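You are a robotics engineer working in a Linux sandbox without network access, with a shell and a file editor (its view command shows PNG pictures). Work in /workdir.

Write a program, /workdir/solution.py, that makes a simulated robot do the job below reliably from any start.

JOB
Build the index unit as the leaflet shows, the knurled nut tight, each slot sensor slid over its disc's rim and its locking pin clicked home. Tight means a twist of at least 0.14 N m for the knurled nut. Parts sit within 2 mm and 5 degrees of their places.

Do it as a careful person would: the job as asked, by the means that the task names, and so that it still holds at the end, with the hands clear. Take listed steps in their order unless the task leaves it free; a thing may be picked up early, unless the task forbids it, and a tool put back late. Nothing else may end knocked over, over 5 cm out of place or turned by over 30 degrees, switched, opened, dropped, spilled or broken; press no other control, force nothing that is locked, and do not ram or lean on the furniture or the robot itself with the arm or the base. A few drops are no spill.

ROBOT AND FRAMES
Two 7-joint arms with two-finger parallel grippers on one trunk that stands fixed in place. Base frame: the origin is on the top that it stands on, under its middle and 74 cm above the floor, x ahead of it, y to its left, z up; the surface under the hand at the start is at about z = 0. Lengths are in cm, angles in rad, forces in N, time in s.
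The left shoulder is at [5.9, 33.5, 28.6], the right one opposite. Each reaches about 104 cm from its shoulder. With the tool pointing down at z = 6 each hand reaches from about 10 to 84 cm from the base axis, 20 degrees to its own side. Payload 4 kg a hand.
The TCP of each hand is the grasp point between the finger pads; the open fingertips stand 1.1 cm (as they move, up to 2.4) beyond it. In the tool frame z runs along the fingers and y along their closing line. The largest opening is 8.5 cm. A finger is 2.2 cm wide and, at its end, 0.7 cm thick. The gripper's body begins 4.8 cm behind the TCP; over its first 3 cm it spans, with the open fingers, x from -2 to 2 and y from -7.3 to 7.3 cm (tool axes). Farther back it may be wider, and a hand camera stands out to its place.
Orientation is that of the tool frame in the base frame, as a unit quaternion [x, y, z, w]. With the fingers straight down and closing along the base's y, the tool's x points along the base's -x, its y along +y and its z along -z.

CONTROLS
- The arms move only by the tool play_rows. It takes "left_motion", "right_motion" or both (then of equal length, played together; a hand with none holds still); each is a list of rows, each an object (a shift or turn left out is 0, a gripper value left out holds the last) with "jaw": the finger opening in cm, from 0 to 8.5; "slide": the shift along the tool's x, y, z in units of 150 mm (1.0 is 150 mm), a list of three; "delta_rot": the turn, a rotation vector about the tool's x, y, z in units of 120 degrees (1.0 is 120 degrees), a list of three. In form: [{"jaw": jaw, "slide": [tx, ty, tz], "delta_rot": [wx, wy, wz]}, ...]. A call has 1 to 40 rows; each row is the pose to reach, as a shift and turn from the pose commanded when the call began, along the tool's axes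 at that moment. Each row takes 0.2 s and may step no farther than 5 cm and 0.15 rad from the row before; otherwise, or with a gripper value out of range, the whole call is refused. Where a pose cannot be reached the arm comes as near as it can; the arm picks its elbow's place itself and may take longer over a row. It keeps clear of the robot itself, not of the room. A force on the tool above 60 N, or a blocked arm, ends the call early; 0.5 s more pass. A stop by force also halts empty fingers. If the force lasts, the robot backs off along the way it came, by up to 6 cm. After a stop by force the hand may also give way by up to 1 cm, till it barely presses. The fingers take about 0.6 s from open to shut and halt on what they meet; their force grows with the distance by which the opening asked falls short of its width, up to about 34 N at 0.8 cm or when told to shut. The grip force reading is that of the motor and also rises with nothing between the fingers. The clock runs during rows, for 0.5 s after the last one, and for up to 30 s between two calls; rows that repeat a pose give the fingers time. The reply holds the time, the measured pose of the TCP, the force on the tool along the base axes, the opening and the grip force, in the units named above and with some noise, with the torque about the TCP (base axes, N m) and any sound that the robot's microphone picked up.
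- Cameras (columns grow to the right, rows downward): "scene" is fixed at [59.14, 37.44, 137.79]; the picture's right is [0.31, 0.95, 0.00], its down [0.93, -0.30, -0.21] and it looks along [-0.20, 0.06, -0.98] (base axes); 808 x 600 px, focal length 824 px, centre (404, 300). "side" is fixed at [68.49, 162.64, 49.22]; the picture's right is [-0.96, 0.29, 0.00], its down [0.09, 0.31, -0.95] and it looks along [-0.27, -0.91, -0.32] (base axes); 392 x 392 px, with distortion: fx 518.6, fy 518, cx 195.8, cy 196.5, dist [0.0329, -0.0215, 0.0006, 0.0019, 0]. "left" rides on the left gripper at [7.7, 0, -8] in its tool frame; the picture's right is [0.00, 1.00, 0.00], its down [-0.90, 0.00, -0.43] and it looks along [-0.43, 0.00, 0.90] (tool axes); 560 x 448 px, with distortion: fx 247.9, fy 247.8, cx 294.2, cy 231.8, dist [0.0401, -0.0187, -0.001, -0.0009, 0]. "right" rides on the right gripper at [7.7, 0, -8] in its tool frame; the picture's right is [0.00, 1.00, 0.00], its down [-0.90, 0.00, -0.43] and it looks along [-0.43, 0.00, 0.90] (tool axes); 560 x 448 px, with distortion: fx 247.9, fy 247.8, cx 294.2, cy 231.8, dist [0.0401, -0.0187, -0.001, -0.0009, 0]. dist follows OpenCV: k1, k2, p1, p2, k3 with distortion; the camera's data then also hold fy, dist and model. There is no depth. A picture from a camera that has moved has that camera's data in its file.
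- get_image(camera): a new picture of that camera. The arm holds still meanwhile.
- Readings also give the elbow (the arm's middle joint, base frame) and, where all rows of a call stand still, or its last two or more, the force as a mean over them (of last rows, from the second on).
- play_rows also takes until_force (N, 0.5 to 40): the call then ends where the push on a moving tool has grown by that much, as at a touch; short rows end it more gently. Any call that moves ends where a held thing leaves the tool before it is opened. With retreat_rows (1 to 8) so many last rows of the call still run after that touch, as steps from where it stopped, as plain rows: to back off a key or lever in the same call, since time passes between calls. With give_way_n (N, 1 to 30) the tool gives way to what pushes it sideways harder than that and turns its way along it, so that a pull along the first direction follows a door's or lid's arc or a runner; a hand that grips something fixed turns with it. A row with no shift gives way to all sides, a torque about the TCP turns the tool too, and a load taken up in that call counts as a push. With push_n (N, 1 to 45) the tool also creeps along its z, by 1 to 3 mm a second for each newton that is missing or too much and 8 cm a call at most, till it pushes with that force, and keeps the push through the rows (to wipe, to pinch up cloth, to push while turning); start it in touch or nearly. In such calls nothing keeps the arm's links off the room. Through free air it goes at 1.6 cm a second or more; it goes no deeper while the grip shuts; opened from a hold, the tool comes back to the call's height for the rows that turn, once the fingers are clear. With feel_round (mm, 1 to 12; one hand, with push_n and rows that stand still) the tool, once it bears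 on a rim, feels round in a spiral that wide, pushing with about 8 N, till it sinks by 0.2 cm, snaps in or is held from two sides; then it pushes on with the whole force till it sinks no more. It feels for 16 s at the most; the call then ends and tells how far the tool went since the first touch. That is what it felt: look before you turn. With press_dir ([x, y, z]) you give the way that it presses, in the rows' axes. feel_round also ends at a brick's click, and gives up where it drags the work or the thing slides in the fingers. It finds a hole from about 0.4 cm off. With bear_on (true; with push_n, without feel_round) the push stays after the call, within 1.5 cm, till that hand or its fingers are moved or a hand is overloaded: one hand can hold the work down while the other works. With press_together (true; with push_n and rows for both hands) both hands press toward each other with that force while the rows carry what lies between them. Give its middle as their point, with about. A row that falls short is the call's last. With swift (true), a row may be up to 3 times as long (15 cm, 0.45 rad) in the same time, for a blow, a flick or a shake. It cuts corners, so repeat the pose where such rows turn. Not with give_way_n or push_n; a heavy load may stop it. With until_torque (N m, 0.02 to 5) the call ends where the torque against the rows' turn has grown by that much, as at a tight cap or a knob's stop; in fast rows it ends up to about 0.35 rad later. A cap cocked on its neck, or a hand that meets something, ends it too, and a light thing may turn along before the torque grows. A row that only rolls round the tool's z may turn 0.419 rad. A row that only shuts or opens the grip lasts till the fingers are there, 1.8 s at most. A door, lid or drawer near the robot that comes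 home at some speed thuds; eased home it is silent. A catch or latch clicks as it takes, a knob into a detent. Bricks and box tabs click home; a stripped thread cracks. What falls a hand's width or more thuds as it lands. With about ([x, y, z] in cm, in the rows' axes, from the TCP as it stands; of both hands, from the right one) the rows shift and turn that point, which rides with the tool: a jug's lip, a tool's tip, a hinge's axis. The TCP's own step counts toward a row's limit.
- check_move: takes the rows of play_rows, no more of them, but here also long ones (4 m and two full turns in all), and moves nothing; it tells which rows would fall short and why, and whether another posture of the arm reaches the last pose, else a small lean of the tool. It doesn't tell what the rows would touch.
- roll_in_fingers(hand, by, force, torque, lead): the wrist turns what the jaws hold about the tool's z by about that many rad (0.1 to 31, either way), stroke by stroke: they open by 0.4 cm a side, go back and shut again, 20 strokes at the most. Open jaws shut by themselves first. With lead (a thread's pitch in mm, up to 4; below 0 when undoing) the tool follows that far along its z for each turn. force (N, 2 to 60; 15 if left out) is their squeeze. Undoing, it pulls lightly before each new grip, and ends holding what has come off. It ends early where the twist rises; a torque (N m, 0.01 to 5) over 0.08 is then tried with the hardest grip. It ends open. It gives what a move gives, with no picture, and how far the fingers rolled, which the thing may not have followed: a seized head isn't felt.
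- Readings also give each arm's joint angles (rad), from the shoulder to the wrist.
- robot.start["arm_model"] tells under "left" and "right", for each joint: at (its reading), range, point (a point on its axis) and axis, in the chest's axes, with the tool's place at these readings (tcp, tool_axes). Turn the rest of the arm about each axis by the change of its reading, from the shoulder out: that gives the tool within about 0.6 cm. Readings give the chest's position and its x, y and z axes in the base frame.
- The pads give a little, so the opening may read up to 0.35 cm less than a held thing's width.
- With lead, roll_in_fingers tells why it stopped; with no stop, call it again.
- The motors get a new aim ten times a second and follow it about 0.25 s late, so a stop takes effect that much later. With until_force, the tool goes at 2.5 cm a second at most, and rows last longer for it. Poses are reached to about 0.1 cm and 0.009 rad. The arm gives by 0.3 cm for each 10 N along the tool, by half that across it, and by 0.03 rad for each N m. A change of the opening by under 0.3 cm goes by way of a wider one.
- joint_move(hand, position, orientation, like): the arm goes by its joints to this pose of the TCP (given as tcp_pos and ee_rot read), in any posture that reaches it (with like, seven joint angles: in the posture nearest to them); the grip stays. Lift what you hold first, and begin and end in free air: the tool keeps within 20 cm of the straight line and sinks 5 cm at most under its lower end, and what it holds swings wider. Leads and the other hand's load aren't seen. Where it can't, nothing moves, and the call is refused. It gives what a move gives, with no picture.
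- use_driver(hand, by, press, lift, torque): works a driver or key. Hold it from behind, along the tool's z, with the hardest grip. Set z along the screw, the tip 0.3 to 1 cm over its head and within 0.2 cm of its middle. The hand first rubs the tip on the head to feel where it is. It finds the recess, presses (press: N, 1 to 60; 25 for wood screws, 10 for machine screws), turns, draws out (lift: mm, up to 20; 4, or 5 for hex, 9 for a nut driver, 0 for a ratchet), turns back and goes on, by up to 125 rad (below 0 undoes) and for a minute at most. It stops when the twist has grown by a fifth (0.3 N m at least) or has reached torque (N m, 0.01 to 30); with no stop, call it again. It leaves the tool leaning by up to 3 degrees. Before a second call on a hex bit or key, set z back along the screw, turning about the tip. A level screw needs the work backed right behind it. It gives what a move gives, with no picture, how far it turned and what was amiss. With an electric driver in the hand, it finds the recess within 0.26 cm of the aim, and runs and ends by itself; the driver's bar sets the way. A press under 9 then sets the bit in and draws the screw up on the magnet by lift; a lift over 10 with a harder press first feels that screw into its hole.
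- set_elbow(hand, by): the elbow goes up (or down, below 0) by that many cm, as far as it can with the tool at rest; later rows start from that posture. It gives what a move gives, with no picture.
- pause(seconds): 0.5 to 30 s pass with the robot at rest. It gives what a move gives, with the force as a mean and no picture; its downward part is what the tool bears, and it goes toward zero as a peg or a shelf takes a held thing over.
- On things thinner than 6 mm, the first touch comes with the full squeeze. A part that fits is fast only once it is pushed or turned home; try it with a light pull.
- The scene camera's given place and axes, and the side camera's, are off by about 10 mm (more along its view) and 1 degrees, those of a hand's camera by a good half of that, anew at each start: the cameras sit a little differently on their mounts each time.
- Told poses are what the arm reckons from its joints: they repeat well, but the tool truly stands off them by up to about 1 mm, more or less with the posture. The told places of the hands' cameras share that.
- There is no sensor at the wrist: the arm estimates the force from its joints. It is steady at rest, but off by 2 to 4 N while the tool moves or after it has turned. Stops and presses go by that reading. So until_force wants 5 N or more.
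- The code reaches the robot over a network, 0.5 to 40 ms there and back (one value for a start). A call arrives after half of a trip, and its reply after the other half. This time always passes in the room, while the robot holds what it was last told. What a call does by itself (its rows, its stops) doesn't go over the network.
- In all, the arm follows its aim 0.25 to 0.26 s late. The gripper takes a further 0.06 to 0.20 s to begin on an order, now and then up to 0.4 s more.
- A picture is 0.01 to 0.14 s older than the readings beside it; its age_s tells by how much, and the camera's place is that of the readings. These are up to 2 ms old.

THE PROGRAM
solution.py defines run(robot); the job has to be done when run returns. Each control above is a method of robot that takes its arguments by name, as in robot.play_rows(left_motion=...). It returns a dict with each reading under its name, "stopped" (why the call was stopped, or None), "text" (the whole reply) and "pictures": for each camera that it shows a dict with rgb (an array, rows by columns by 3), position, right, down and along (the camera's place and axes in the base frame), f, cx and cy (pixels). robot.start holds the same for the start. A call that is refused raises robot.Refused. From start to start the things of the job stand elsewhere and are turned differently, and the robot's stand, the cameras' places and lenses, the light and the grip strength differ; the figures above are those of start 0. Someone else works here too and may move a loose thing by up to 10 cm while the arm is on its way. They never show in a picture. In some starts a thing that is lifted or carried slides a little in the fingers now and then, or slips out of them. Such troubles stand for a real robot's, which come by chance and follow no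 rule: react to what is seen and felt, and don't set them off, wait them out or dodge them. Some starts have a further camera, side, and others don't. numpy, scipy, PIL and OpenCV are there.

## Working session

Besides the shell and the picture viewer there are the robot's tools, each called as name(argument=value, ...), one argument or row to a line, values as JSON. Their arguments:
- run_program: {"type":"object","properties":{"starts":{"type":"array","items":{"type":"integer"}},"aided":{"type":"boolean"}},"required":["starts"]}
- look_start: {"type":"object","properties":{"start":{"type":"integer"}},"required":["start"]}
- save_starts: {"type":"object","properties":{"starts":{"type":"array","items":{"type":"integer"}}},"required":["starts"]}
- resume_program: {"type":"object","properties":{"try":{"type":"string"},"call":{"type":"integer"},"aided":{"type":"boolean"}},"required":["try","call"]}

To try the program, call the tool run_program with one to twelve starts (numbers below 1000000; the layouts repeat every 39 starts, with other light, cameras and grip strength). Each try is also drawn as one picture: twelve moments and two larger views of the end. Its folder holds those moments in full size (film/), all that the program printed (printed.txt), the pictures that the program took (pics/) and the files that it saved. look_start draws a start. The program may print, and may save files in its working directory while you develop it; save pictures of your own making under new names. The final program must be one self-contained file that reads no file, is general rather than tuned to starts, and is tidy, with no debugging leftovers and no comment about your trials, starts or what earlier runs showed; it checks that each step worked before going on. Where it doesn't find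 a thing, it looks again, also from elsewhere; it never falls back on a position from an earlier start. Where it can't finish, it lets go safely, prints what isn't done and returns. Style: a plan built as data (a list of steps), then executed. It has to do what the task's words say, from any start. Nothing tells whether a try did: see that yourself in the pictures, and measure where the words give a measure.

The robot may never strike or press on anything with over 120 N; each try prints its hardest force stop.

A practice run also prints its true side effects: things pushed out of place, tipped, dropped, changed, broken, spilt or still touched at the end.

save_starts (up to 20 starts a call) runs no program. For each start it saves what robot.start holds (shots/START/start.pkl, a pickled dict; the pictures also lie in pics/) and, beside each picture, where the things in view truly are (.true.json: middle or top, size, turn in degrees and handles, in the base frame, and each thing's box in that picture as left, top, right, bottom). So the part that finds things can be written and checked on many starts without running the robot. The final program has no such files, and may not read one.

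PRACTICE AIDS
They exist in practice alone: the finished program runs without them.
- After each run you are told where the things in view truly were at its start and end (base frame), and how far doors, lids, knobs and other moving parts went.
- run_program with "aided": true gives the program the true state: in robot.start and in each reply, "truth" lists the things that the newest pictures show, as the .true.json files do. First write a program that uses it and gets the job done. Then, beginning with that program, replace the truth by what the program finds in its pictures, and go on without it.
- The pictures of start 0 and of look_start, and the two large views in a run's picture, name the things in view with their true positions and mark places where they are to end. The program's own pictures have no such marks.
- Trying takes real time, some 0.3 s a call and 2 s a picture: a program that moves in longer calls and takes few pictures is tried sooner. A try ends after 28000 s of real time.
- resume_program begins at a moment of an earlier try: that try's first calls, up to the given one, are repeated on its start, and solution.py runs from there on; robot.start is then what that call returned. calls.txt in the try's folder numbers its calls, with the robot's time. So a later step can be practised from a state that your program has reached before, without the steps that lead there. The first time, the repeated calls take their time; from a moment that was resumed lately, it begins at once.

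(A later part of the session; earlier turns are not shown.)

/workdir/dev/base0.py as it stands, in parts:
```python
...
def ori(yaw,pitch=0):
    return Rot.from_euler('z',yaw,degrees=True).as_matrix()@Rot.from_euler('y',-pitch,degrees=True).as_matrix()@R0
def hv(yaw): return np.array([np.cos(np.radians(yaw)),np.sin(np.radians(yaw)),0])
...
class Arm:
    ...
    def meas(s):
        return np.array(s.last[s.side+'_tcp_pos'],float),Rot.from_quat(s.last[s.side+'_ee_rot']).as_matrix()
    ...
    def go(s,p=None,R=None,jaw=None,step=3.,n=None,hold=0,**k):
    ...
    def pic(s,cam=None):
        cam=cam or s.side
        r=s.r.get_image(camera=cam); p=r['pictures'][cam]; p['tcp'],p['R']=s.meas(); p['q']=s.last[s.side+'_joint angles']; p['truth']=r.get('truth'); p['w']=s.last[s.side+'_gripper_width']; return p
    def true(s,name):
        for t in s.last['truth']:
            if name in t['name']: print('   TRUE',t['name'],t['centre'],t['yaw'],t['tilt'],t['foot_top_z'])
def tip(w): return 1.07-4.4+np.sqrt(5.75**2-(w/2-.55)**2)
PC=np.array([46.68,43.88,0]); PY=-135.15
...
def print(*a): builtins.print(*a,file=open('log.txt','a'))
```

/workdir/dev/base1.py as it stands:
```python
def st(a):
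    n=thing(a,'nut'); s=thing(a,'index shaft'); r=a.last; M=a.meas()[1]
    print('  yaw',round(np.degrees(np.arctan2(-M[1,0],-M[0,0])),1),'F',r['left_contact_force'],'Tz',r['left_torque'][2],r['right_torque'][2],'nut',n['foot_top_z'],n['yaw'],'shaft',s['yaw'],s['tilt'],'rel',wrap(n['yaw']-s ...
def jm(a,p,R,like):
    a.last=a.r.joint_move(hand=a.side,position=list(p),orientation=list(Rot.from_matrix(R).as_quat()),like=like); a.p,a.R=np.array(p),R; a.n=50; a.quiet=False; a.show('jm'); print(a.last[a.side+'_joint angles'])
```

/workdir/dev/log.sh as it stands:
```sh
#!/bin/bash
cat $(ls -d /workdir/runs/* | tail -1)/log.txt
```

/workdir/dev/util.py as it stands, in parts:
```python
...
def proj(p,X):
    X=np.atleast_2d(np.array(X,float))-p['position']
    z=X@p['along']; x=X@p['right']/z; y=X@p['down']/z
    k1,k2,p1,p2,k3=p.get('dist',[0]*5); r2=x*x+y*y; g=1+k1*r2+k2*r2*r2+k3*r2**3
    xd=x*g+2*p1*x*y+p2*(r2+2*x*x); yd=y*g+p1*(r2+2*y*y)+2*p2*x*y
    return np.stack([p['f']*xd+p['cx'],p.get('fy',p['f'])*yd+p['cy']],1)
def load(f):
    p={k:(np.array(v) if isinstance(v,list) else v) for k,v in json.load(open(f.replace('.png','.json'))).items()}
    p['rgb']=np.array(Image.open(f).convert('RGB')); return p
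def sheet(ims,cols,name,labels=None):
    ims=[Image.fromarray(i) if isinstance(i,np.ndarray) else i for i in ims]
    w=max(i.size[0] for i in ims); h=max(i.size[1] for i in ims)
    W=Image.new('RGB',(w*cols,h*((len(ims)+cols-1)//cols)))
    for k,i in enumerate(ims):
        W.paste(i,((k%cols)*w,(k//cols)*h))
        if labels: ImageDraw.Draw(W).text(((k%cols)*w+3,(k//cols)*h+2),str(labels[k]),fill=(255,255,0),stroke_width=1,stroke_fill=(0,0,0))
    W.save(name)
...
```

resume_program(
  try="012_start0",
  call=165,
  aided=true,
)

```text
start 0: the program ran to its end; ended at 749 s after 250 calls; force stops 0; side effects: none; picture: runs/023_start0/film.png
truly, at the start (base frame, cm): ball bearing middle [58.9, 52.6, 0.8], turned 120.0 degrees; index shaft middle [37.6, 58.5, 4.1], turned -75.0 degrees; timing pulley middle [40.8, 66.9, 0.9], turned 108.0 degrees; slotted disc middle [56.8, 64.7, 0.6], turned 15.0 degrees; spacer ring middle [47.1, 57.2, 0.5], turned 105.0 degrees; home disc middle [47.2, 73.6, 0.6], turned -168.0 degrees; short slot sensor middle [26.8, 16.8, 2.8], turned 19.0 degrees; tall slot sensor middle [32.1, 49.2, 3.9], turned 43.0 degrees; knurled nut middle [59.7, 45.7, 0.7], turned 0.0 degrees; locking pin middle [29.3, 35.4, 1.8], turned -120.0 degrees; locking pin middle [21.0, 35.8, 1.8], turned -61.0 degrees; index unit leaflet middle [57.9, 22.0, 13.3], turned -136.0 degrees; shaft board middle [35.7, 25.8, 1.1], turned -135.0 degrees
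truly, at the end (base frame, cm): ball bearing middle [46.7, 43.9, 2.5], turned 106.0 degrees; index shaft middle [46.7, 43.9, 5.9], turned 126.0 degrees; timing pulley middle [46.7, 43.8, 5.0], turned 125.0 degrees; slotted disc middle [46.7, 43.9, 6.5], turned 125.0 degrees; home disc middle [46.7, 43.9, 8.6], turned 126.0 degrees; short slot sensor middle [26.8, 16.8, 2.8], turned 19.0 degrees; tall slot sensor middle [32.1, 49.2, 3.9], turned 43.0 degrees; knurled nut middle [46.7, 43.9, 9.9], turned -100.0 degrees; locking pin middle [29.3, 35.4, 1.8], turned -120.0 degrees; locking pin middle [21.0, 35.8, 1.8], turned -61.0 degrees; index unit leaflet middle [57.9, 22.0, 13.3], turned -136.0 degrees; shaft board middle [35.7, 25.8, 1.1], turned -135.0 degrees
```

```bash
cd /workdir && dev/log.sh | cut -c1-220
```

```text
jm 315.6 [46.67 43.86 17.05] err [-0.01 -0.02  0.05] [-0.06  0.1  -0.  ] F [-3.8, -1.4, -1.1] [0.1, -0.79, -0.52] w 3.64 0.1 
[-0.075, 0.422, 0.262, 1.808, -0.131, 0.93, -0.742]
go 317.5 [46.66 43.94 16.97] err [-0.02  0.06 -0.03] [ 0.04 -0.16  0.16] F [-2.0, 0.6, -0.9] [0.11, -0.34, -0.24] w 3.64 0.1 
go 318.6 [46.68 43.84 16.99] err [ 0.    -0.041 -0.009] [-0.02 -0.25  0.15] F [-1.7, -0.8, -1.7] [0.25, -0.31, -0.22] w 1.45 0.1 
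go 319.5 [46.7  43.84 13.35] err [ 0.02  -0.04  -0.018] [-0.06 -0.09  0.15] F [-1.1, 0.1, -0.8] [-0.02, -0.47, -0.21] w 1.45 0.1 
row 4 (left hand): the held thing left 
row 4 (left hand): the held thing left 
row 3 (left hand): the held thing left 
[0.03, -0.19, -0.12, -0.17, -0.02, -0.04, -0.02, 0.0] [-0.14, -0.17, -0.46, -0.5, -0.43, -0.52, -0.57, -0.45] 0.169375
  yaw -90.2 F [-9.0, -1.4, 45.6] Tz -0.41 -0.02 nut [9.1, 10.5] -94.0 shaft 131.0 0 rel 135.0 [131.0, 131.0, 132.0]
2.15 0.1 ['row 2 (left hand): the torque grew by t', 'row 2 (left hand): the torque grew by t', 'row 2 (left hand): the torque grew by t', 'row 2 (left hand): the torque grew by t']
2.15 0.15 ['row 2 (left hand): the torque grew by t', 'row 2 (left hand): the torque grew by t', 'row 2 (left hand): the torque grew by t', 'row 3 (left hand): the torque grew by t']
2.15 0.2 [None, 'row 3 (left hand): the torque grew by t', None, 'row 2 (left hand): the torque grew by t']
2.15 0.25 ['row 3 (left hand): the torque grew by t', 'row 3 (left hand): the torque grew by t', None, None]
2.15 0.3 ['row 3 (left hand): the torque grew by t', None, 'row 6 (left hand): the torque grew by t', None]
2.15 0.35 ['row 6 (left hand): the torque grew by t', None, None, 'row 5 (left hand): the torque grew by t']
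2.15 0.4 [None, 'row 3 (left hand): the held thing left ', None, None]
-0.4 0.1 [None, 'row 6 (left hand): the torque grew by t', None, None]
-0.4 0.15 [None, None, None, None]
-0.4 0.2 [None, None, None, None]
-0.4 0.25 [None, None, None, None]
-0.4 0.3 [None, None, None, None]
-0.4 0.35 [None, None, None, None]
-0.4 0.4 [None, None, None, None]
  yaw -173.9 F [0.4, -1.3, 0.2] Tz 0.09 -0.01 nut [9.2, 10.6] -100.0 shaft 126.0 0 rel 134.0 [125.0, 125.0, 126.0]
```

```bash
cd /workdir
cat dev/base0.py dev/base1.py > solution.py && cat >> solution.py <<'EOF'
def run(robot):
    a=Arm(robot); out=[]; a.quiet=True
    a.go(PC+Z*17)
    jm(a,PC+Z*19,ori(-115),[-.3,.5,0,1.7,0,.9,-.5]); a.quiet=True
    def snap(n): out.append((n,a.pic())); pickle.dump(out,open('views.pkl','wb'))
    for name,c,ty,H,yp,az in [('tall',(32.1,49.2),43,7.8,-137,PY+180),('short',(26.8,16.8),19,5.7,19,PY)]:
        g=np.r_[c,0]-hv(ty)*.8; h=H-1.5+tip(2); a.quiet=True
        a.go(g+Z*20,ori(yp),jaw=4.5); a.go(g+Z*(h+5)); snap(name+' above'); a.go(g+Z*h,step=1); snap(name+' at'); a.quiet=False; a.go(jaw=0); a.quiet=True
        a.go(g+Z*(h+12)); snap(name+' held'); a.true(name)
        e=hv(az); q=PC+e*(3.91+3)
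        a.go(q+Z*(h+12),ori(PY)); a.go(q+Z*(h+2.2)); snap(name+' over'); a.true(name); a.quiet=False
        a.go(q+Z*(h+.8),step=.1,until_force=6); a.true(name); snap(name+' down')
        a.go(q+Z*(h+1.23)); a.true(name)
        a.go(q-e*3.6+Z*(h+1.23),step=.2,until_force=7); a.true(name); snap(name+' in')
        a.go(jaw=3.2); a.true(name); a.quiet=True; a.go([*a.p[:2],20]); snap(name+' left'); a.true(name)
    g=np.r_[29.3,35.4,0]+hv(-135)*-.4; h=2.3+tip(1.5)
    a.go(g+Z*20,ori(-135),jaw=3.5); a.go(g+Z*(h+3)); snap('pin above'); a.quiet=False; a.go(g+Z*h,step=1); a.go(jaw=0); a.go(g+Z*18); snap('pin held'); a.true('pin')
    q=PC+hv(PY+180)*6.51
    a.go(q+Z*18,ori(PY)); a.go(q+Z*(h+2.8)); snap('pin over'); a.true('pin')
    a.go(q+Z*(h-.4),step=.1,until_force=6); a.true('pin')
    for f in (6,10,15,20,28): a.go(n=8,push_n=f); a.true('pin'); a.true('tall')
    snap('pin in'); z=a.meas()[0][2]
    a.go(q+Z*z,step=.3); a.go(q+Z*(z+.25),step=.1); a.true('pin'); a.go(q+Z*z,step=.3); a.go(jaw=3); a.go(q+Z*18); a.true('pin'); snap('end')
EOF
```

```text
(no output)
```

resume_program(
  try="012_start0",
  call=165,
  aided=true,
)

```text
start 0: the program ran to its end; ended at 400 s after 63 calls; force stops 0; side effects: none; picture: runs/024_start0/film.png
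truly, at the start (base frame, cm): ball bearing middle [58.9, 52.6, 0.8], turned 120.0 degrees; index shaft middle [37.6, 58.5, 4.1], turned -75.0 degrees; timing pulley middle [40.8, 66.9, 0.9], turned 108.0 degrees; slotted disc middle [56.8, 64.7, 0.6], turned 15.0 degrees; spacer ring middle [47.1, 57.2, 0.5], turned 105.0 degrees; home disc middle [47.2, 73.6, 0.6], turned -168.0 degrees; short slot sensor middle [26.8, 16.8, 2.8], turned 19.0 degrees; tall slot sensor middle [32.1, 49.2, 3.9], turned 43.0 degrees; knurled nut middle [59.7, 45.7, 0.7], turned 0.0 degrees; locking pin middle [29.3, 35.4, 1.8], turned -120.0 degrees; locking pin middle [21.0, 35.8, 1.8], turned -61.0 degrees; index unit leaflet middle [57.9, 22.0, 13.3], turned -136.0 degrees; shaft board middle [35.7, 25.8, 1.1], turned -135.0 degrees
truly, at the end (base frame, cm): ball bearing middle [46.7, 43.9, 2.5], turned 117.0 degrees; timing pulley middle [46.7, 43.9, 5.0], turned 126.0 degrees; slotted disc middle [46.7, 43.9, 6.5], turned 126.0 degrees; home disc middle [46.7, 43.9, 8.6], turned 127.0 degrees; short slot sensor middle [43.3, 40.5, 4.0], turned -135.0 degrees; tall slot sensor middle [50.0, 47.2, 5.1], turned 45.0 degrees; knurled nut middle [46.7, 43.9, 9.9], turned -78.0 degrees; locking pin middle [51.0, 48.2, 2.2], turned -120.0 degrees; locking pin middle [21.0, 35.8, 1.8], turned -61.0 degrees; index unit leaflet middle [57.9, 22.0, 13.3], turned -136.0 degrees; shaft board middle [35.7, 25.8, 1.1], turned -135.0 degrees
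```

```bash
cd /workdir && dev/log.sh | cut -c1-300
```

```text
jm 315.5 [46.68 43.88 19.03] err [0.   0.   0.03] [ 0.12 -0.19 -0.07] F [-3.5, -0.6, -0.8] [0.0, -0.72, -0.46] w 3.64 0.1 
[-0.075, 0.389, 0.258, 1.782, -0.115, 0.981, -0.754]
go 321.3 [31.53 48.66  8.71] err [0.015 0.005 0.007] [0.06 0.15 0.07] F [-1.7, -0.9, -0.9] [0.31, -0.23, -0.17] w 2.01 33.7 
   TRUE tall slot sensor [32.1, 49.1, 15.9] 43.0 0 [12.0, 19.8]
   TRUE tall slot sensor [52.2, 49.3, 6.1] 45.0 0 [2.2, 10.0]
go 329.6 [51.55 48.72  9.88] err [-0.029 -0.033  0.378] [ 0.   -0.    0.18] F [0.4, -0.8, 0.2] [0.1, -0.04, -0.08] w 2.01 34.0 {'stopped': 'stopped in row 14 (left hand): the force on the tool changed by as much as was asked; the '}
   TRUE tall slot sensor [52.1, 49.3, 5.1] 45.0 0 [1.2, 9.0]
go 330.3 [51.59 48.81  9.94] err [0.011 0.057 0.008] [0. 0. 0.] F [0.1, -1.2, 0.1] [0.09, -0.26, -0.15] w 2.01 33.8 
   TRUE tall slot sensor [52.2, 49.4, 5.2] 45.0 0 [1.3, 9.1]
go 334.7 [49.27 46.44 10.05] err [0.243 0.226 0.118] [ 0.56 -0.76  0.15] F [4.3, 4.8, -2.8] [0.05, 0.07, -0.17] w 2.01 34.2 
   TRUE tall slot sensor [49.9, 47.1, 5.3] 45.0 2 [1.3, 9.3]
go 336.5 [49.28 46.43 10.06] err [0.253 0.216 0.128] [ 0.56 -0.76  0.15] F [0.1, 0.4, -0.5] [-0.13, 0.19, -0.04] w 3.2 0.1 
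   TRUE tall slot sensor [50.1, 47.2, 5.1] 45.0 0 [1.2, 9.0]
   TRUE tall slot sensor [50.1, 47.2, 5.1] 45.0 0 [1.2, 9.0]
go 348.2 [26.03 16.56  6.65] err [-0.007  0.005  0.034] [-0.09 -0.13  0.06] F [2.7, 3.0, -0.1] [-0.61, 0.61, 0.06] w 2.01 33.8 
   TRUE short slot sensor [26.8, 16.7, 14.8] 19.0 0 [12.0, 17.7]
   TRUE short slot sensor [41.2, 38.5, 4.9] -135.0 0 [2.1, 7.8]
go 358.5 [41.76 38.99  7.85] err [-0.021 -0.017  0.448] [0.09 0.14 0.12] F [-1.0, -0.3, 1.2] [-0.08, -0.19, -0.01] w 2.01 33.7 {'stopped': 'stopped in row 12 (left hand): the force on the tool changed by as much as was asked; the '}
   TRUE short slot sensor [41.3, 38.5, 4.1] -135.0 0 [1.2, 6.9]
go 359.2 [41.76 38.99  7.85] err [-0.021 -0.017  0.018] [0. 0. 0.] F [-1.0, -0.5, 1.2] [-0.05, -0.16, -0.02] w 2.01 33.7 
   TRUE short slot sensor [41.3, 38.5, 4.1] -135.0 0 [1.2, 6.9]
go 363.6 [43.83 41.09  7.86] err [-0.503 -0.456  0.028] [-0.41  0.08  0.  ] F [0.7, -0.4, 0.2] [-0.28, 0.2, -0.07] w 2.01 34.5 {'stopped': 'stopped in row 19 (left hand): the force on the tool changed by as much as was asked; the '}
   TRUE short slot sensor [43.3, 40.6, 4.1] -135.0 1 [1.2, 6.9]
go 365.1 [43.82 41.09  7.86] err [-0.01  0.    0.  ] [ 0.45 -0.19 -0.  ] F [0.6, 1.3, -0.8] [-0.13, 0.24, -0.08] w 3.2 0.1 
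   TRUE short slot sensor [43.3, 40.5, 4.0] -135.0 0 [1.2, 6.9]
   TRUE short slot sensor [43.3, 40.5, 4.0] -135.0 0 [1.2, 6.9]
go 371.8 [29.61 35.66  4.75] err [ 0.027 -0.023  0.033] [0.01 0.1  0.02] F [0.3, 0.3, -0.5] [0.04, 0.24, -0.08] w 3.49 0.1 
go 373.0 [29.62 35.67  4.76] err [ 0.033 -0.009  0.038] [0.01 0.09 0.01] F [0.7, 0.7, -0.6] [-0.02, 0.27, -0.12] w 1.45 34.2 
go 374.7 [29.54 35.71 18.02] err [-0.043  0.027  0.02 ] [ 0.05 -0.03  0.01] F [-0.2, 0.9, -1.3] [0.04, 0.19, -0.1] w 1.45 34.3 
   TRUE locking pin [29.2, 35.4, 15.1] -120.0 0 [13.3, 16.9]
   TRUE locking pin [21.0, 35.8, 1.8] -61.0 0 [0.0, 3.6]
go 377.1 [51.32 48.55 17.95] err [ 0.025  0.079 -0.05 ] [-0.04  0.11  0.18] F [-0.8, -0.3, -0.7] [0.09, -0.11, -0.04] w 1.45 34.1 
go 378.4 [51.34 48.51  7.41] err [ 0.045  0.039 -0.107] [ 0.05 -0.12  0.16] F [0.4, 1.1, -0.9] [-0.09, 0.28, 0.13] w 1.45 34.4 
   TRUE locking pin [51.0, 48.2, 4.5] -120.0 0 [2.7, 6.3]
   TRUE locking pin [21.0, 35.8, 1.8] -61.0 0 [0.0, 3.6]
go 383.4 [51.29 48.46  5.68] err [-0.005 -0.011  1.363] [-0.11 -0.04  0.14] F [0.6, 0.3, 0.9] [-0.12, 0.07, 0.02] w 1.45 34.2 {'stopped': 'stopped in row 22 (left hand): the force on the tool changed by as much as was asked; the '}
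   TRUE locking pin [51.0, 48.2, 2.7] -120.0 0 [0.9, 4.5]
   TRUE locking pin [21.0, 35.8, 1.8] -61.0 0 [0.0, 3.6]
go 385.5 [51.29 48.46  5.66] err [ 0.    0.   -0.02] [-0.04  0.11 -0.  ] F [-1.2, -0.1, 7.0] [-0.19, 0.18, -0.01] w 1.45 33.7 
   TRUE locking pin [51.0, 48.2, 2.7] -120.0 0 [0.9, 4.5]
   TRUE locking pin [21.0, 35.8, 1.8] -61.0 0 [0.0, 3.6]
   TRUE tall slot sensor [50.0, 47.2, 5.1] 45.0 0 [1.2, 9.0]
go 387.6 [51.31 48.46  5.53] err [ 0.002 -0.002  0.094] [0. 0. 0.] F [-1.1, -0.6, 9.1] [-0.17, 0.34, 0.0] w 1.45 34.3 
   TRUE locking pin [51.0, 48.2, 2.6] -120.0 0 [0.8, 4.4]
   TRUE locking pin [21.0, 35.8, 1.8] -61.0 0 [0.0, 3.6]
   TRUE tall slot sensor [50.0, 47.2, 5.1] 45.0 0 [1.2, 9.0]
go 389.8 [51.29 48.47  5.13] err [-0.037  0.001 -0.109] [-0.06 -0.15  0.  ] F [-2.5, -1.2, 14.9] [-0.07, 0.32, 0.02] w 1.45 33.8 {'heard': 'snap'}
   TRUE locking pin [51.0, 48.2, 2.2] -120.0 0 [0.4, 4.0]
   TRUE locking pin [21.0, 35.8, 1.8] -61.0 0 [0.0, 3.6]
   TRUE tall slot sensor [50.1, 47.2, 5.1] 45.0 0 [1.2, 9.0]
go 391.9 [51.29 48.47  5.13] err [-0.038 -0.018  0.477] [-0.04  0.11 -0.  ] F [-3.7, -1.9, 19.0] [-0.04, 0.37, 0.03] w 1.45 33.6 
   TRUE locking pin [51.0, 48.2, 2.2] -120.0 0 [0.4, 4.0]
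   TRUE locking pin [21.0, 35.8, 1.8] -61.0 0 [0.0, 3.6]
   TRUE tall slot sensor [50.1, 47.2, 5.1] 45.0 0 [1.2, 9.0]
go 394.0 [51.34 48.51  4.93] err [-0.005  0.011  0.408] [ 0.09 -0.21  0.11] F [-6.5, -1.4, 27.5] [-0.05, 0.24, 0.02] w 1.45 33.6 
   TRUE locking pin [51.0, 48.2, 2.2] -120.0 0 [0.4, 4.0]
   TRUE locking pin [21.0, 35.8, 1.8] -61.0 0 [0.0, 3.6]
   TRUE tall slot sensor [50.1, 47.2, 5.1] 45.0 0 [1.2, 9.0]
go 395.2 [51.32 48.5   4.93] err [0.025 0.029 0.   ] [ 0.19 -0.17 -0.11] F [0.7, 1.1, 7.8] [0.13, -0.04, 0.04] w 1.45 33.8 
go 396.3 [51.32 48.49  4.93] err [ 0.025  0.019 -0.25 ] [ 0.34 -0.23 -0.1 ] F [1.9, 1.7, 3.8] [0.13, -0.06, 0.09] w 1.45 33.3 
   TRUE locking pin [51.0, 48.2, 2.2] -120.0 0 [0.4, 4.0]
   TRUE locking pin [21.0, 35.8, 1.8] -61.0 0 [0.0, 3.6]
go 397.0 [51.32 48.49  4.93] err [0.025 0.019 0.   ] [ 0.34 -0.23 -0.1 ] F [0.6, 1.3, 8.0] [0.11, -0.03, 0.07] w 1.45 33.4 
go 398.4 [51.31 48.49  4.92] err [ 0.015  0.019 -0.01 ] [ 0.34 -0.23 -0.1 ] F [-0.3, 0.1, 0.4] [0.07, -0.02, 0.02] w 2.99 0.1 
go 399.9 [51.19 48.41 17.6 ] err [-0.105 -0.061 -0.4  ] [-0.17  0.11 -0.05] F [0.4, -0.6, -0.1] [0.01, -0.07, -0.24] w 2.99 0.1 
   TRUE locking pin [51.0, 48.2, 2.2] -120.0 0 [0.4, 4.0]
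   TRUE locking pin [21.0, 35.8, 1.8] -61.0 0 [0.0, 3.6]
```

```bash
cd /workdir
python -c "
import sys; sys.path.insert(0,'dev')
from util import *
o=pickle.load(open('runs/024_start0/views.pkl','rb'))
sel=[0,2,3,5,6,7,9,10,12,14,16,18]
sheet([o[i][1]['rgb'] for i in sel],3,'pics/a.png',[o[i][0] for i in sel])"
```

```text
(no output)
```

View /workdir/pics/a.png

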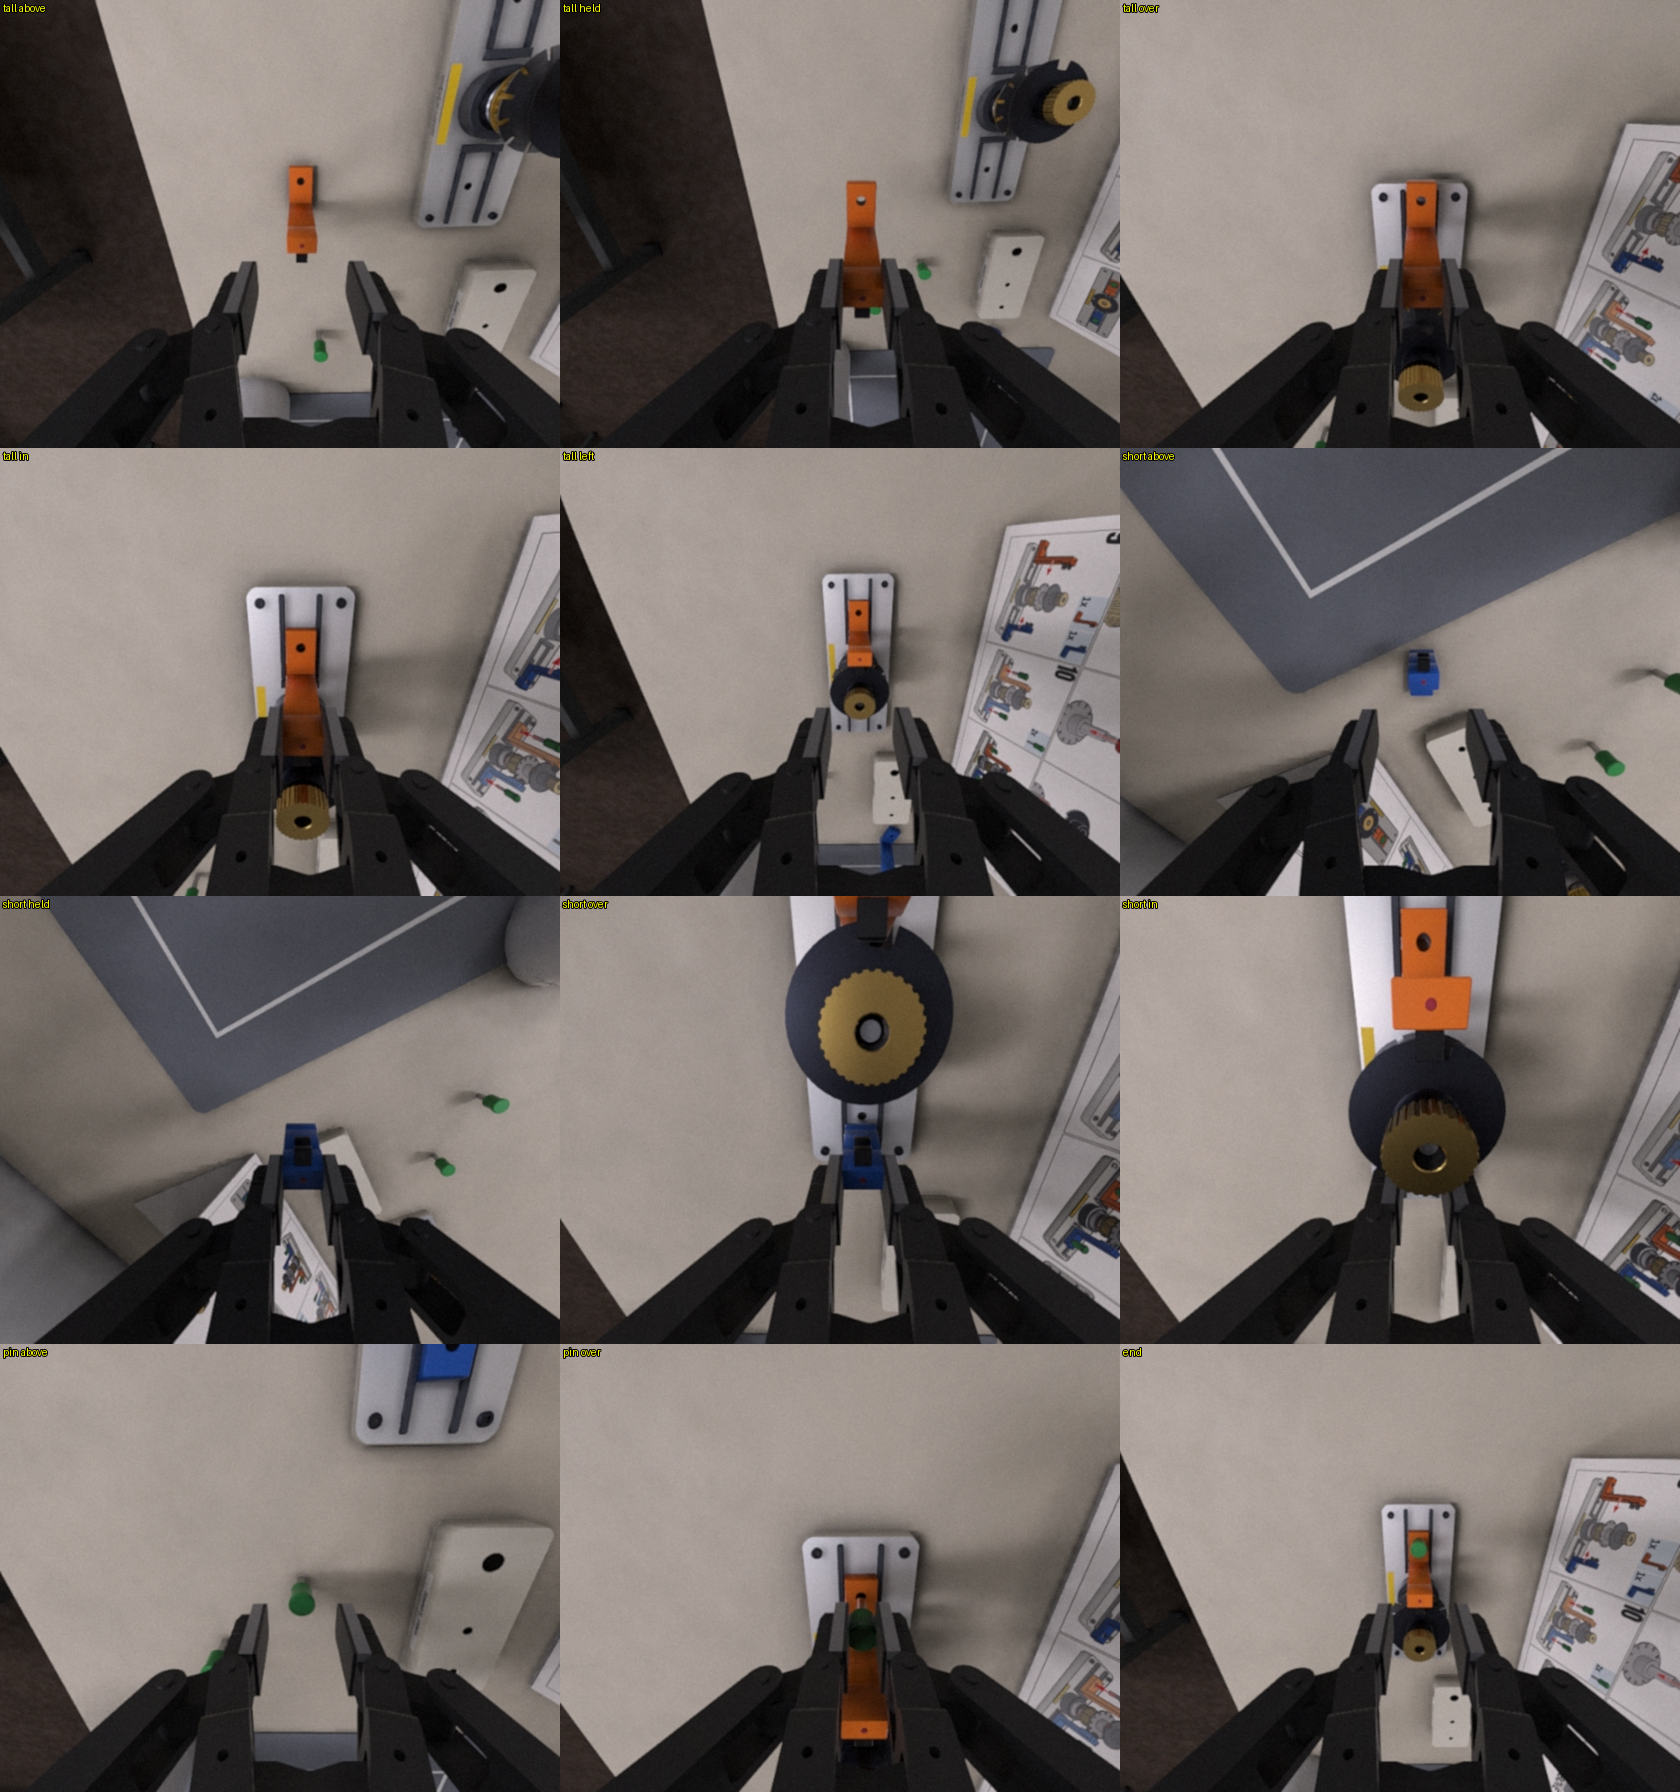

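```bash
cd /workdir && cat > dev/lay.py <<'EOF'
import json,glob,numpy as np
def layout(i):
    out=[]
    for f in glob.glob(f'/workdir/shots/{i}/pics/*.true.json'):
        for t in json.load(open(f))['things']:
            if not any(o['name']==t['name'] and o['centre']==t['centre'] for o in out): out.append(t)
    return out
if __name__=='__main__':
  from PIL import Image,ImageDraw
  im=Image.new('RGB',(1200,1200),'white'); d=ImageDraw.Draw(im)
  P=lambda x,y:((x+10)*13,1200-(y+10)*13)
  col={'pin':'green','short':'blue','tall':'orange','index shaft':'black','board':'grey','leaflet':'pink'}
  for r in (4.6,15,23): d.ellipse([*P(6-r,33+r),*P(6+r,33-r)],outline='red')
  d.ellipse([*P(6-73,-33+73),*P(6+73,-33-73)],outline='blue')
  for i in range(39):
    L=layout(i); s=[]
    for t in L:
        c=t['centre']; r=np.hypot(c[0]-6,c[1]-33)
        k=[v for n,v in col.items() if n in t['name']]+['red']
        u,v=P(*c[:2]); d.ellipse([u-4,v-4,u+4,v+4],fill=k[0]); d.text((u+4,v),str(i),fill=k[0])
        if r<24 and 'board' not in t['name']: s.append(f"{t['name'].replace('slot sensor','').replace('locking ','')}({c[0]},{c[1]}) r{r:.0f}/{np.hypot(c[0]-6,c[1]+33):.0f}")
    parts=[t for t in L if 'board' not in t['name'] and 'leaf' not in t['name']]
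    gap=min((np.hypot(*(np.array(a['centre'])-b['centre'])[:2]),a['name'][:9],b['name'][:9]) for a in parts for b in parts if a is not b)
    print(i,len(L),round(gap[0],1),gap[1:],s)
  im.save('pics/a.png')
EOF
python dev/lay.py
```

```text
0 13 6.9 ('ball bear', 'knurled n') ['pin(29.3,35.4) r23/72', 'pin(21.0,35.8) r15/70']
1 13 4.4 ('index sha', 'locking p') ['index shaft(28.0,28.4) r22/65', 'short (20.8,23.5) r18/58', 'pin(24.5,31.1) r19/67']
2 13 4.7 ('locking p', 'tall slot') ['short (20.3,21.5) r18/56', 'tall (26.7,33.6) r21/70', 'pin(22.2,35.1) r16/70']
3 13 5.6 ('tall slot', 'timing pu') ['index shaft(26.5,45.4) r24/81', 'short (27.9,32.3) r22/69', 'pin(21.6,40.1) r17/75', 'pin(20.0,21.6) r18/56']
4 13 4.0 ('locking p', 'locking p') ['short (21.5,40.5) r17/75', 'pin(28.1,28.3) r23/65']
5 13 4.2 ('locking p', 'tall slot') ['tall (29.4,36.0) r24/73', 'pin(16.8,23.4) r14/57']
6 13 6.1 ('home disc', 'spacer ri') ['short (20.6,34.5) r15/69', 'tall (22.5,43.9) r20/79']
7 13 6.6 ('index sha', 'knurled n') ['ball bearing(21.0,32.1) r15/67', 'short (-0.3,24.9) r10/58', 'tall (10.2,22.5) r11/56', 'pin(5.7,11.3) r22/44', 'pin(19.1,41.5) r16/76']
8 13 4.3 ('locking p', 'locking p') ['ball bearing(19.4,38.4) r14/73', 'index shaft(6.3,18.9) r14/52', 'tall (20.9,31.4) r15/66']
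9 13 6.0 ('locking p', 'tall slot') ['short (18.6,40.4) r15/74']
10 13 6.5 ('index sha', 'locking p') ['pin(13.1,12.7) r22/46']
11 13 6.9 ('locking p', 'spacer ri') ['index shaft(27.9,36.8) r22/73', 'timing pulley(19.8,42.3) r17/77', 'tall (14.5,22.4) r14/56']
12 13 8.5 ('knurled n', 'timing pu') ['tall (14.8,40.3) r11/74', 'pin(13.6,26.3) r10/60', 'pin(27.1,27.0) r22/64']
13 13 6.4 ('spacer ri', 'tall slot') ['ball bearing(22.6,48.3) r23/83', 'index shaft(27.9,42.1) r24/78', 'short (12.1,25.2) r10/59', 'pin(21.6,38.4) r17/73', 'pin(15.6,15.7) r20/50']
14 13 6.2 ('knurled n', 'locking p') ['index shaft(17.9,42.7) r15/77', 'tall (25.0,31.5) r19/67']
15 13 6.8 ('index sha', 'slotted d') ['index shaft(26.6,41.9) r22/78', 'slotted disc(29.1,35.6) r23/72', 'short (22.7,29.9) r17/65', 'tall (16.5,35.9) r11/70']
16 13 5.0 ('index sha', 'locking p') ['short (19.7,24.8) r16/59', 'pin(26.9,30.3) r21/67']
17 13 3.9 ('locking p', 'spacer ri') ['index shaft(2.7,24.9) r9/58', 'timing pulley(20.0,32.8) r14/67', 'spacer ring(24.3,37.5) r19/73', 'short (3.4,10.1) r23/43', 'tall (7.1,18.6) r14/52', 'pin(26.3,34.1) r20/70']
18 13 6.6 ('ball bear', 'knurled n') ['index shaft(21.5,33.3) r16/68', 'timing pulley(26.2,44.6) r23/80', 'short (19.4,41.6) r16/76']
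19 13 7.6 ('locking p', 'locking p') ['ball bearing(21.8,39.6) r17/74', 'short (24.3,24.8) r20/61', 'tall (13.4,19.6) r15/53']
20 12 4.4 ('locking p', 'locking p') ['short (21.9,44.1) r19/79']
21 13 6.6 ('spacer ri', 'tall slot') ['short (22.1,31.3) r16/66', 'knurled nut(23.8,40.1) r19/75', 'pin(21.5,50.2) r23/85']
22 13 6.6 ('locking p', 'spacer ri') ['index shaft(15.4,38.2) r11/72', 'timing pulley(20.2,45.8) r19/80', 'tall (24.2,31.0) r18/67']
23 13 6.5 ('home disc', 'locking p') ['index shaft(13.0,27.9) r9/61', 'short (28.8,34.3) r23/71', 'pin(18.1,38.7) r13/73']
24 13 6.2 ('ball bear', 'spacer ri') ['ball bearing(27.1,37.8) r22/74', 'tall (18.0,31.5) r12/66', 'pin(28.5,30.6) r23/67', 'pin(19.0,23.0) r16/57']
25 13 6.2 ('ball bear', 'knurled n') ['timing pulley(22.9,46.3) r22/81', 'pin(16.1,25.2) r13/59']
26 13 8.7 ('index sha', 'short slo') ['index shaft(24.5,42.0) r21/77', 'short (29.0,34.6) r23/71', 'tall (18.3,29.2) r13/63', 'pin(23.9,19.4) r22/55']
27 13 6.2 ('ball bear', 'short slo') ['index shaft(21.7,16.6) r23/52', 'pin(26.1,34.6) r20/71', 'pin(19.2,40.6) r15/75']
28 13 5.7 ('ball bear', 'index sha') ['short (21.1,42.0) r18/77']
29 13 6.1 ('locking p', 'tall slot') ['timing pulley(18.3,31.5) r12/66', 'home disc(28.1,39.4) r23/76', 'short (2.7,23.3) r10/56', 'tall (14.9,20.0) r16/54', 'pin(8.8,19.6) r14/53']
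30 13 6.3 ('knurled n', 'locking p') []
31 13 6.2 ('locking p', 'timing pu') ['index shaft(18.4,40.4) r14/74']
32 13 5.9 ('locking p', 'locking p') ['index shaft(22.8,42.0) r19/77', 'short (21.7,34.4) r16/69', 'pin(28.0,31.5) r22/68', 'pin(28.0,37.4) r22/74']
33 13 6.7 ('knurled n', 'locking p') ['timing pulley(15.6,25.1) r12/59', 'knurled nut(22.3,42.8) r19/78', 'pin(22.2,49.5) r23/84', 'pin(26.2,24.7) r22/61']
34 13 5.0 ('locking p', 'locking p') ['short (23.4,34.6) r17/70']
35 13 4.4 ('locking p', 'spacer ri') ['timing pulley(20.4,36.1) r15/71', 'slotted disc(22.5,21.8) r20/57', 'spacer ring(19.1,29.0) r14/63', 'tall (12.5,14.2) r20/48', 'pin(16.5,25.4) r13/59']
36 13 6.3 ('locking p', 'spacer ri') ['spacer ring(27.8,35.6) r22/72', 'tall (26.4,27.5) r21/64', 'pin(17.4,28.3) r12/62', 'pin(22.2,32.7) r16/68']
37 13 5.7 ('ball bear', 'knurled n') ['index shaft(23.0,25.8) r18/61', 'timing pulley(29.1,37.1) r23/74', 'tall (17.4,39.8) r13/74', 'pin(2.2,22.0) r12/55']
38 13 6.7 ('ball bear', 'knurled n') ['short (20.3,40.7) r16/75', 'tall (20.3,21.9) r18/57']
```

View /workdir/pics/a.png

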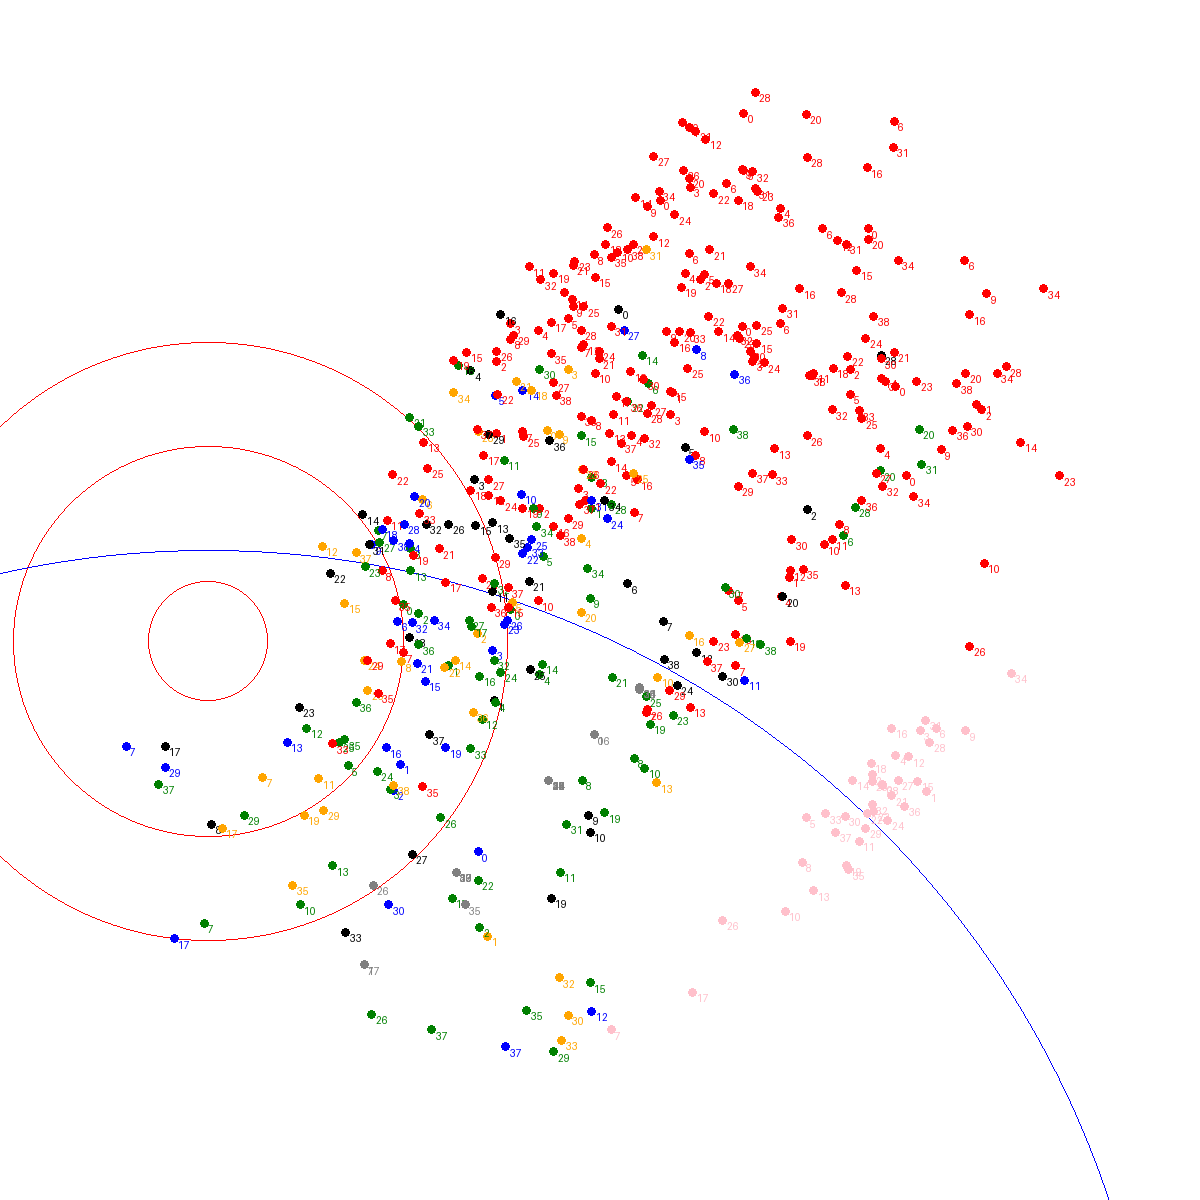

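```bash
cd /workdir && python -c "
import sys; sys.path.insert(0,'dev')
from util import *
ims=[]
sel=[0,3,7,12,17,26,29,37]
for i in sel:
    s=pickle.load(open(f'shots/{i}/start.pkl','rb')); p=s['pictures']['side']
    ims.append(cv2.resize(p['rgb'],(470,470),interpolation=cv2.INTER_CUBIC))
for i in (7,17,0,29):
    s=pickle.load(open(f'shots/{i}/start.pkl','rb')); p=s['pictures']['scene']; im=p['rgb'].copy()
    for x in range(-20,90,10):
        for y in range(-40,90,10):
            u,v=proj(p,[x,y,0])[0]; cv2.circle(im,(int(u),int(v)),3,(255,0,0) if x==0 or y==0 else (0,255,255),-1)
    ims.append(cv2.resize(im,(470,349),interpolation=cv2.INTER_AREA))
sheet(ims,4,'pics/a.png',sel+[7,17,0,29])"
```

```text
(no output)
```

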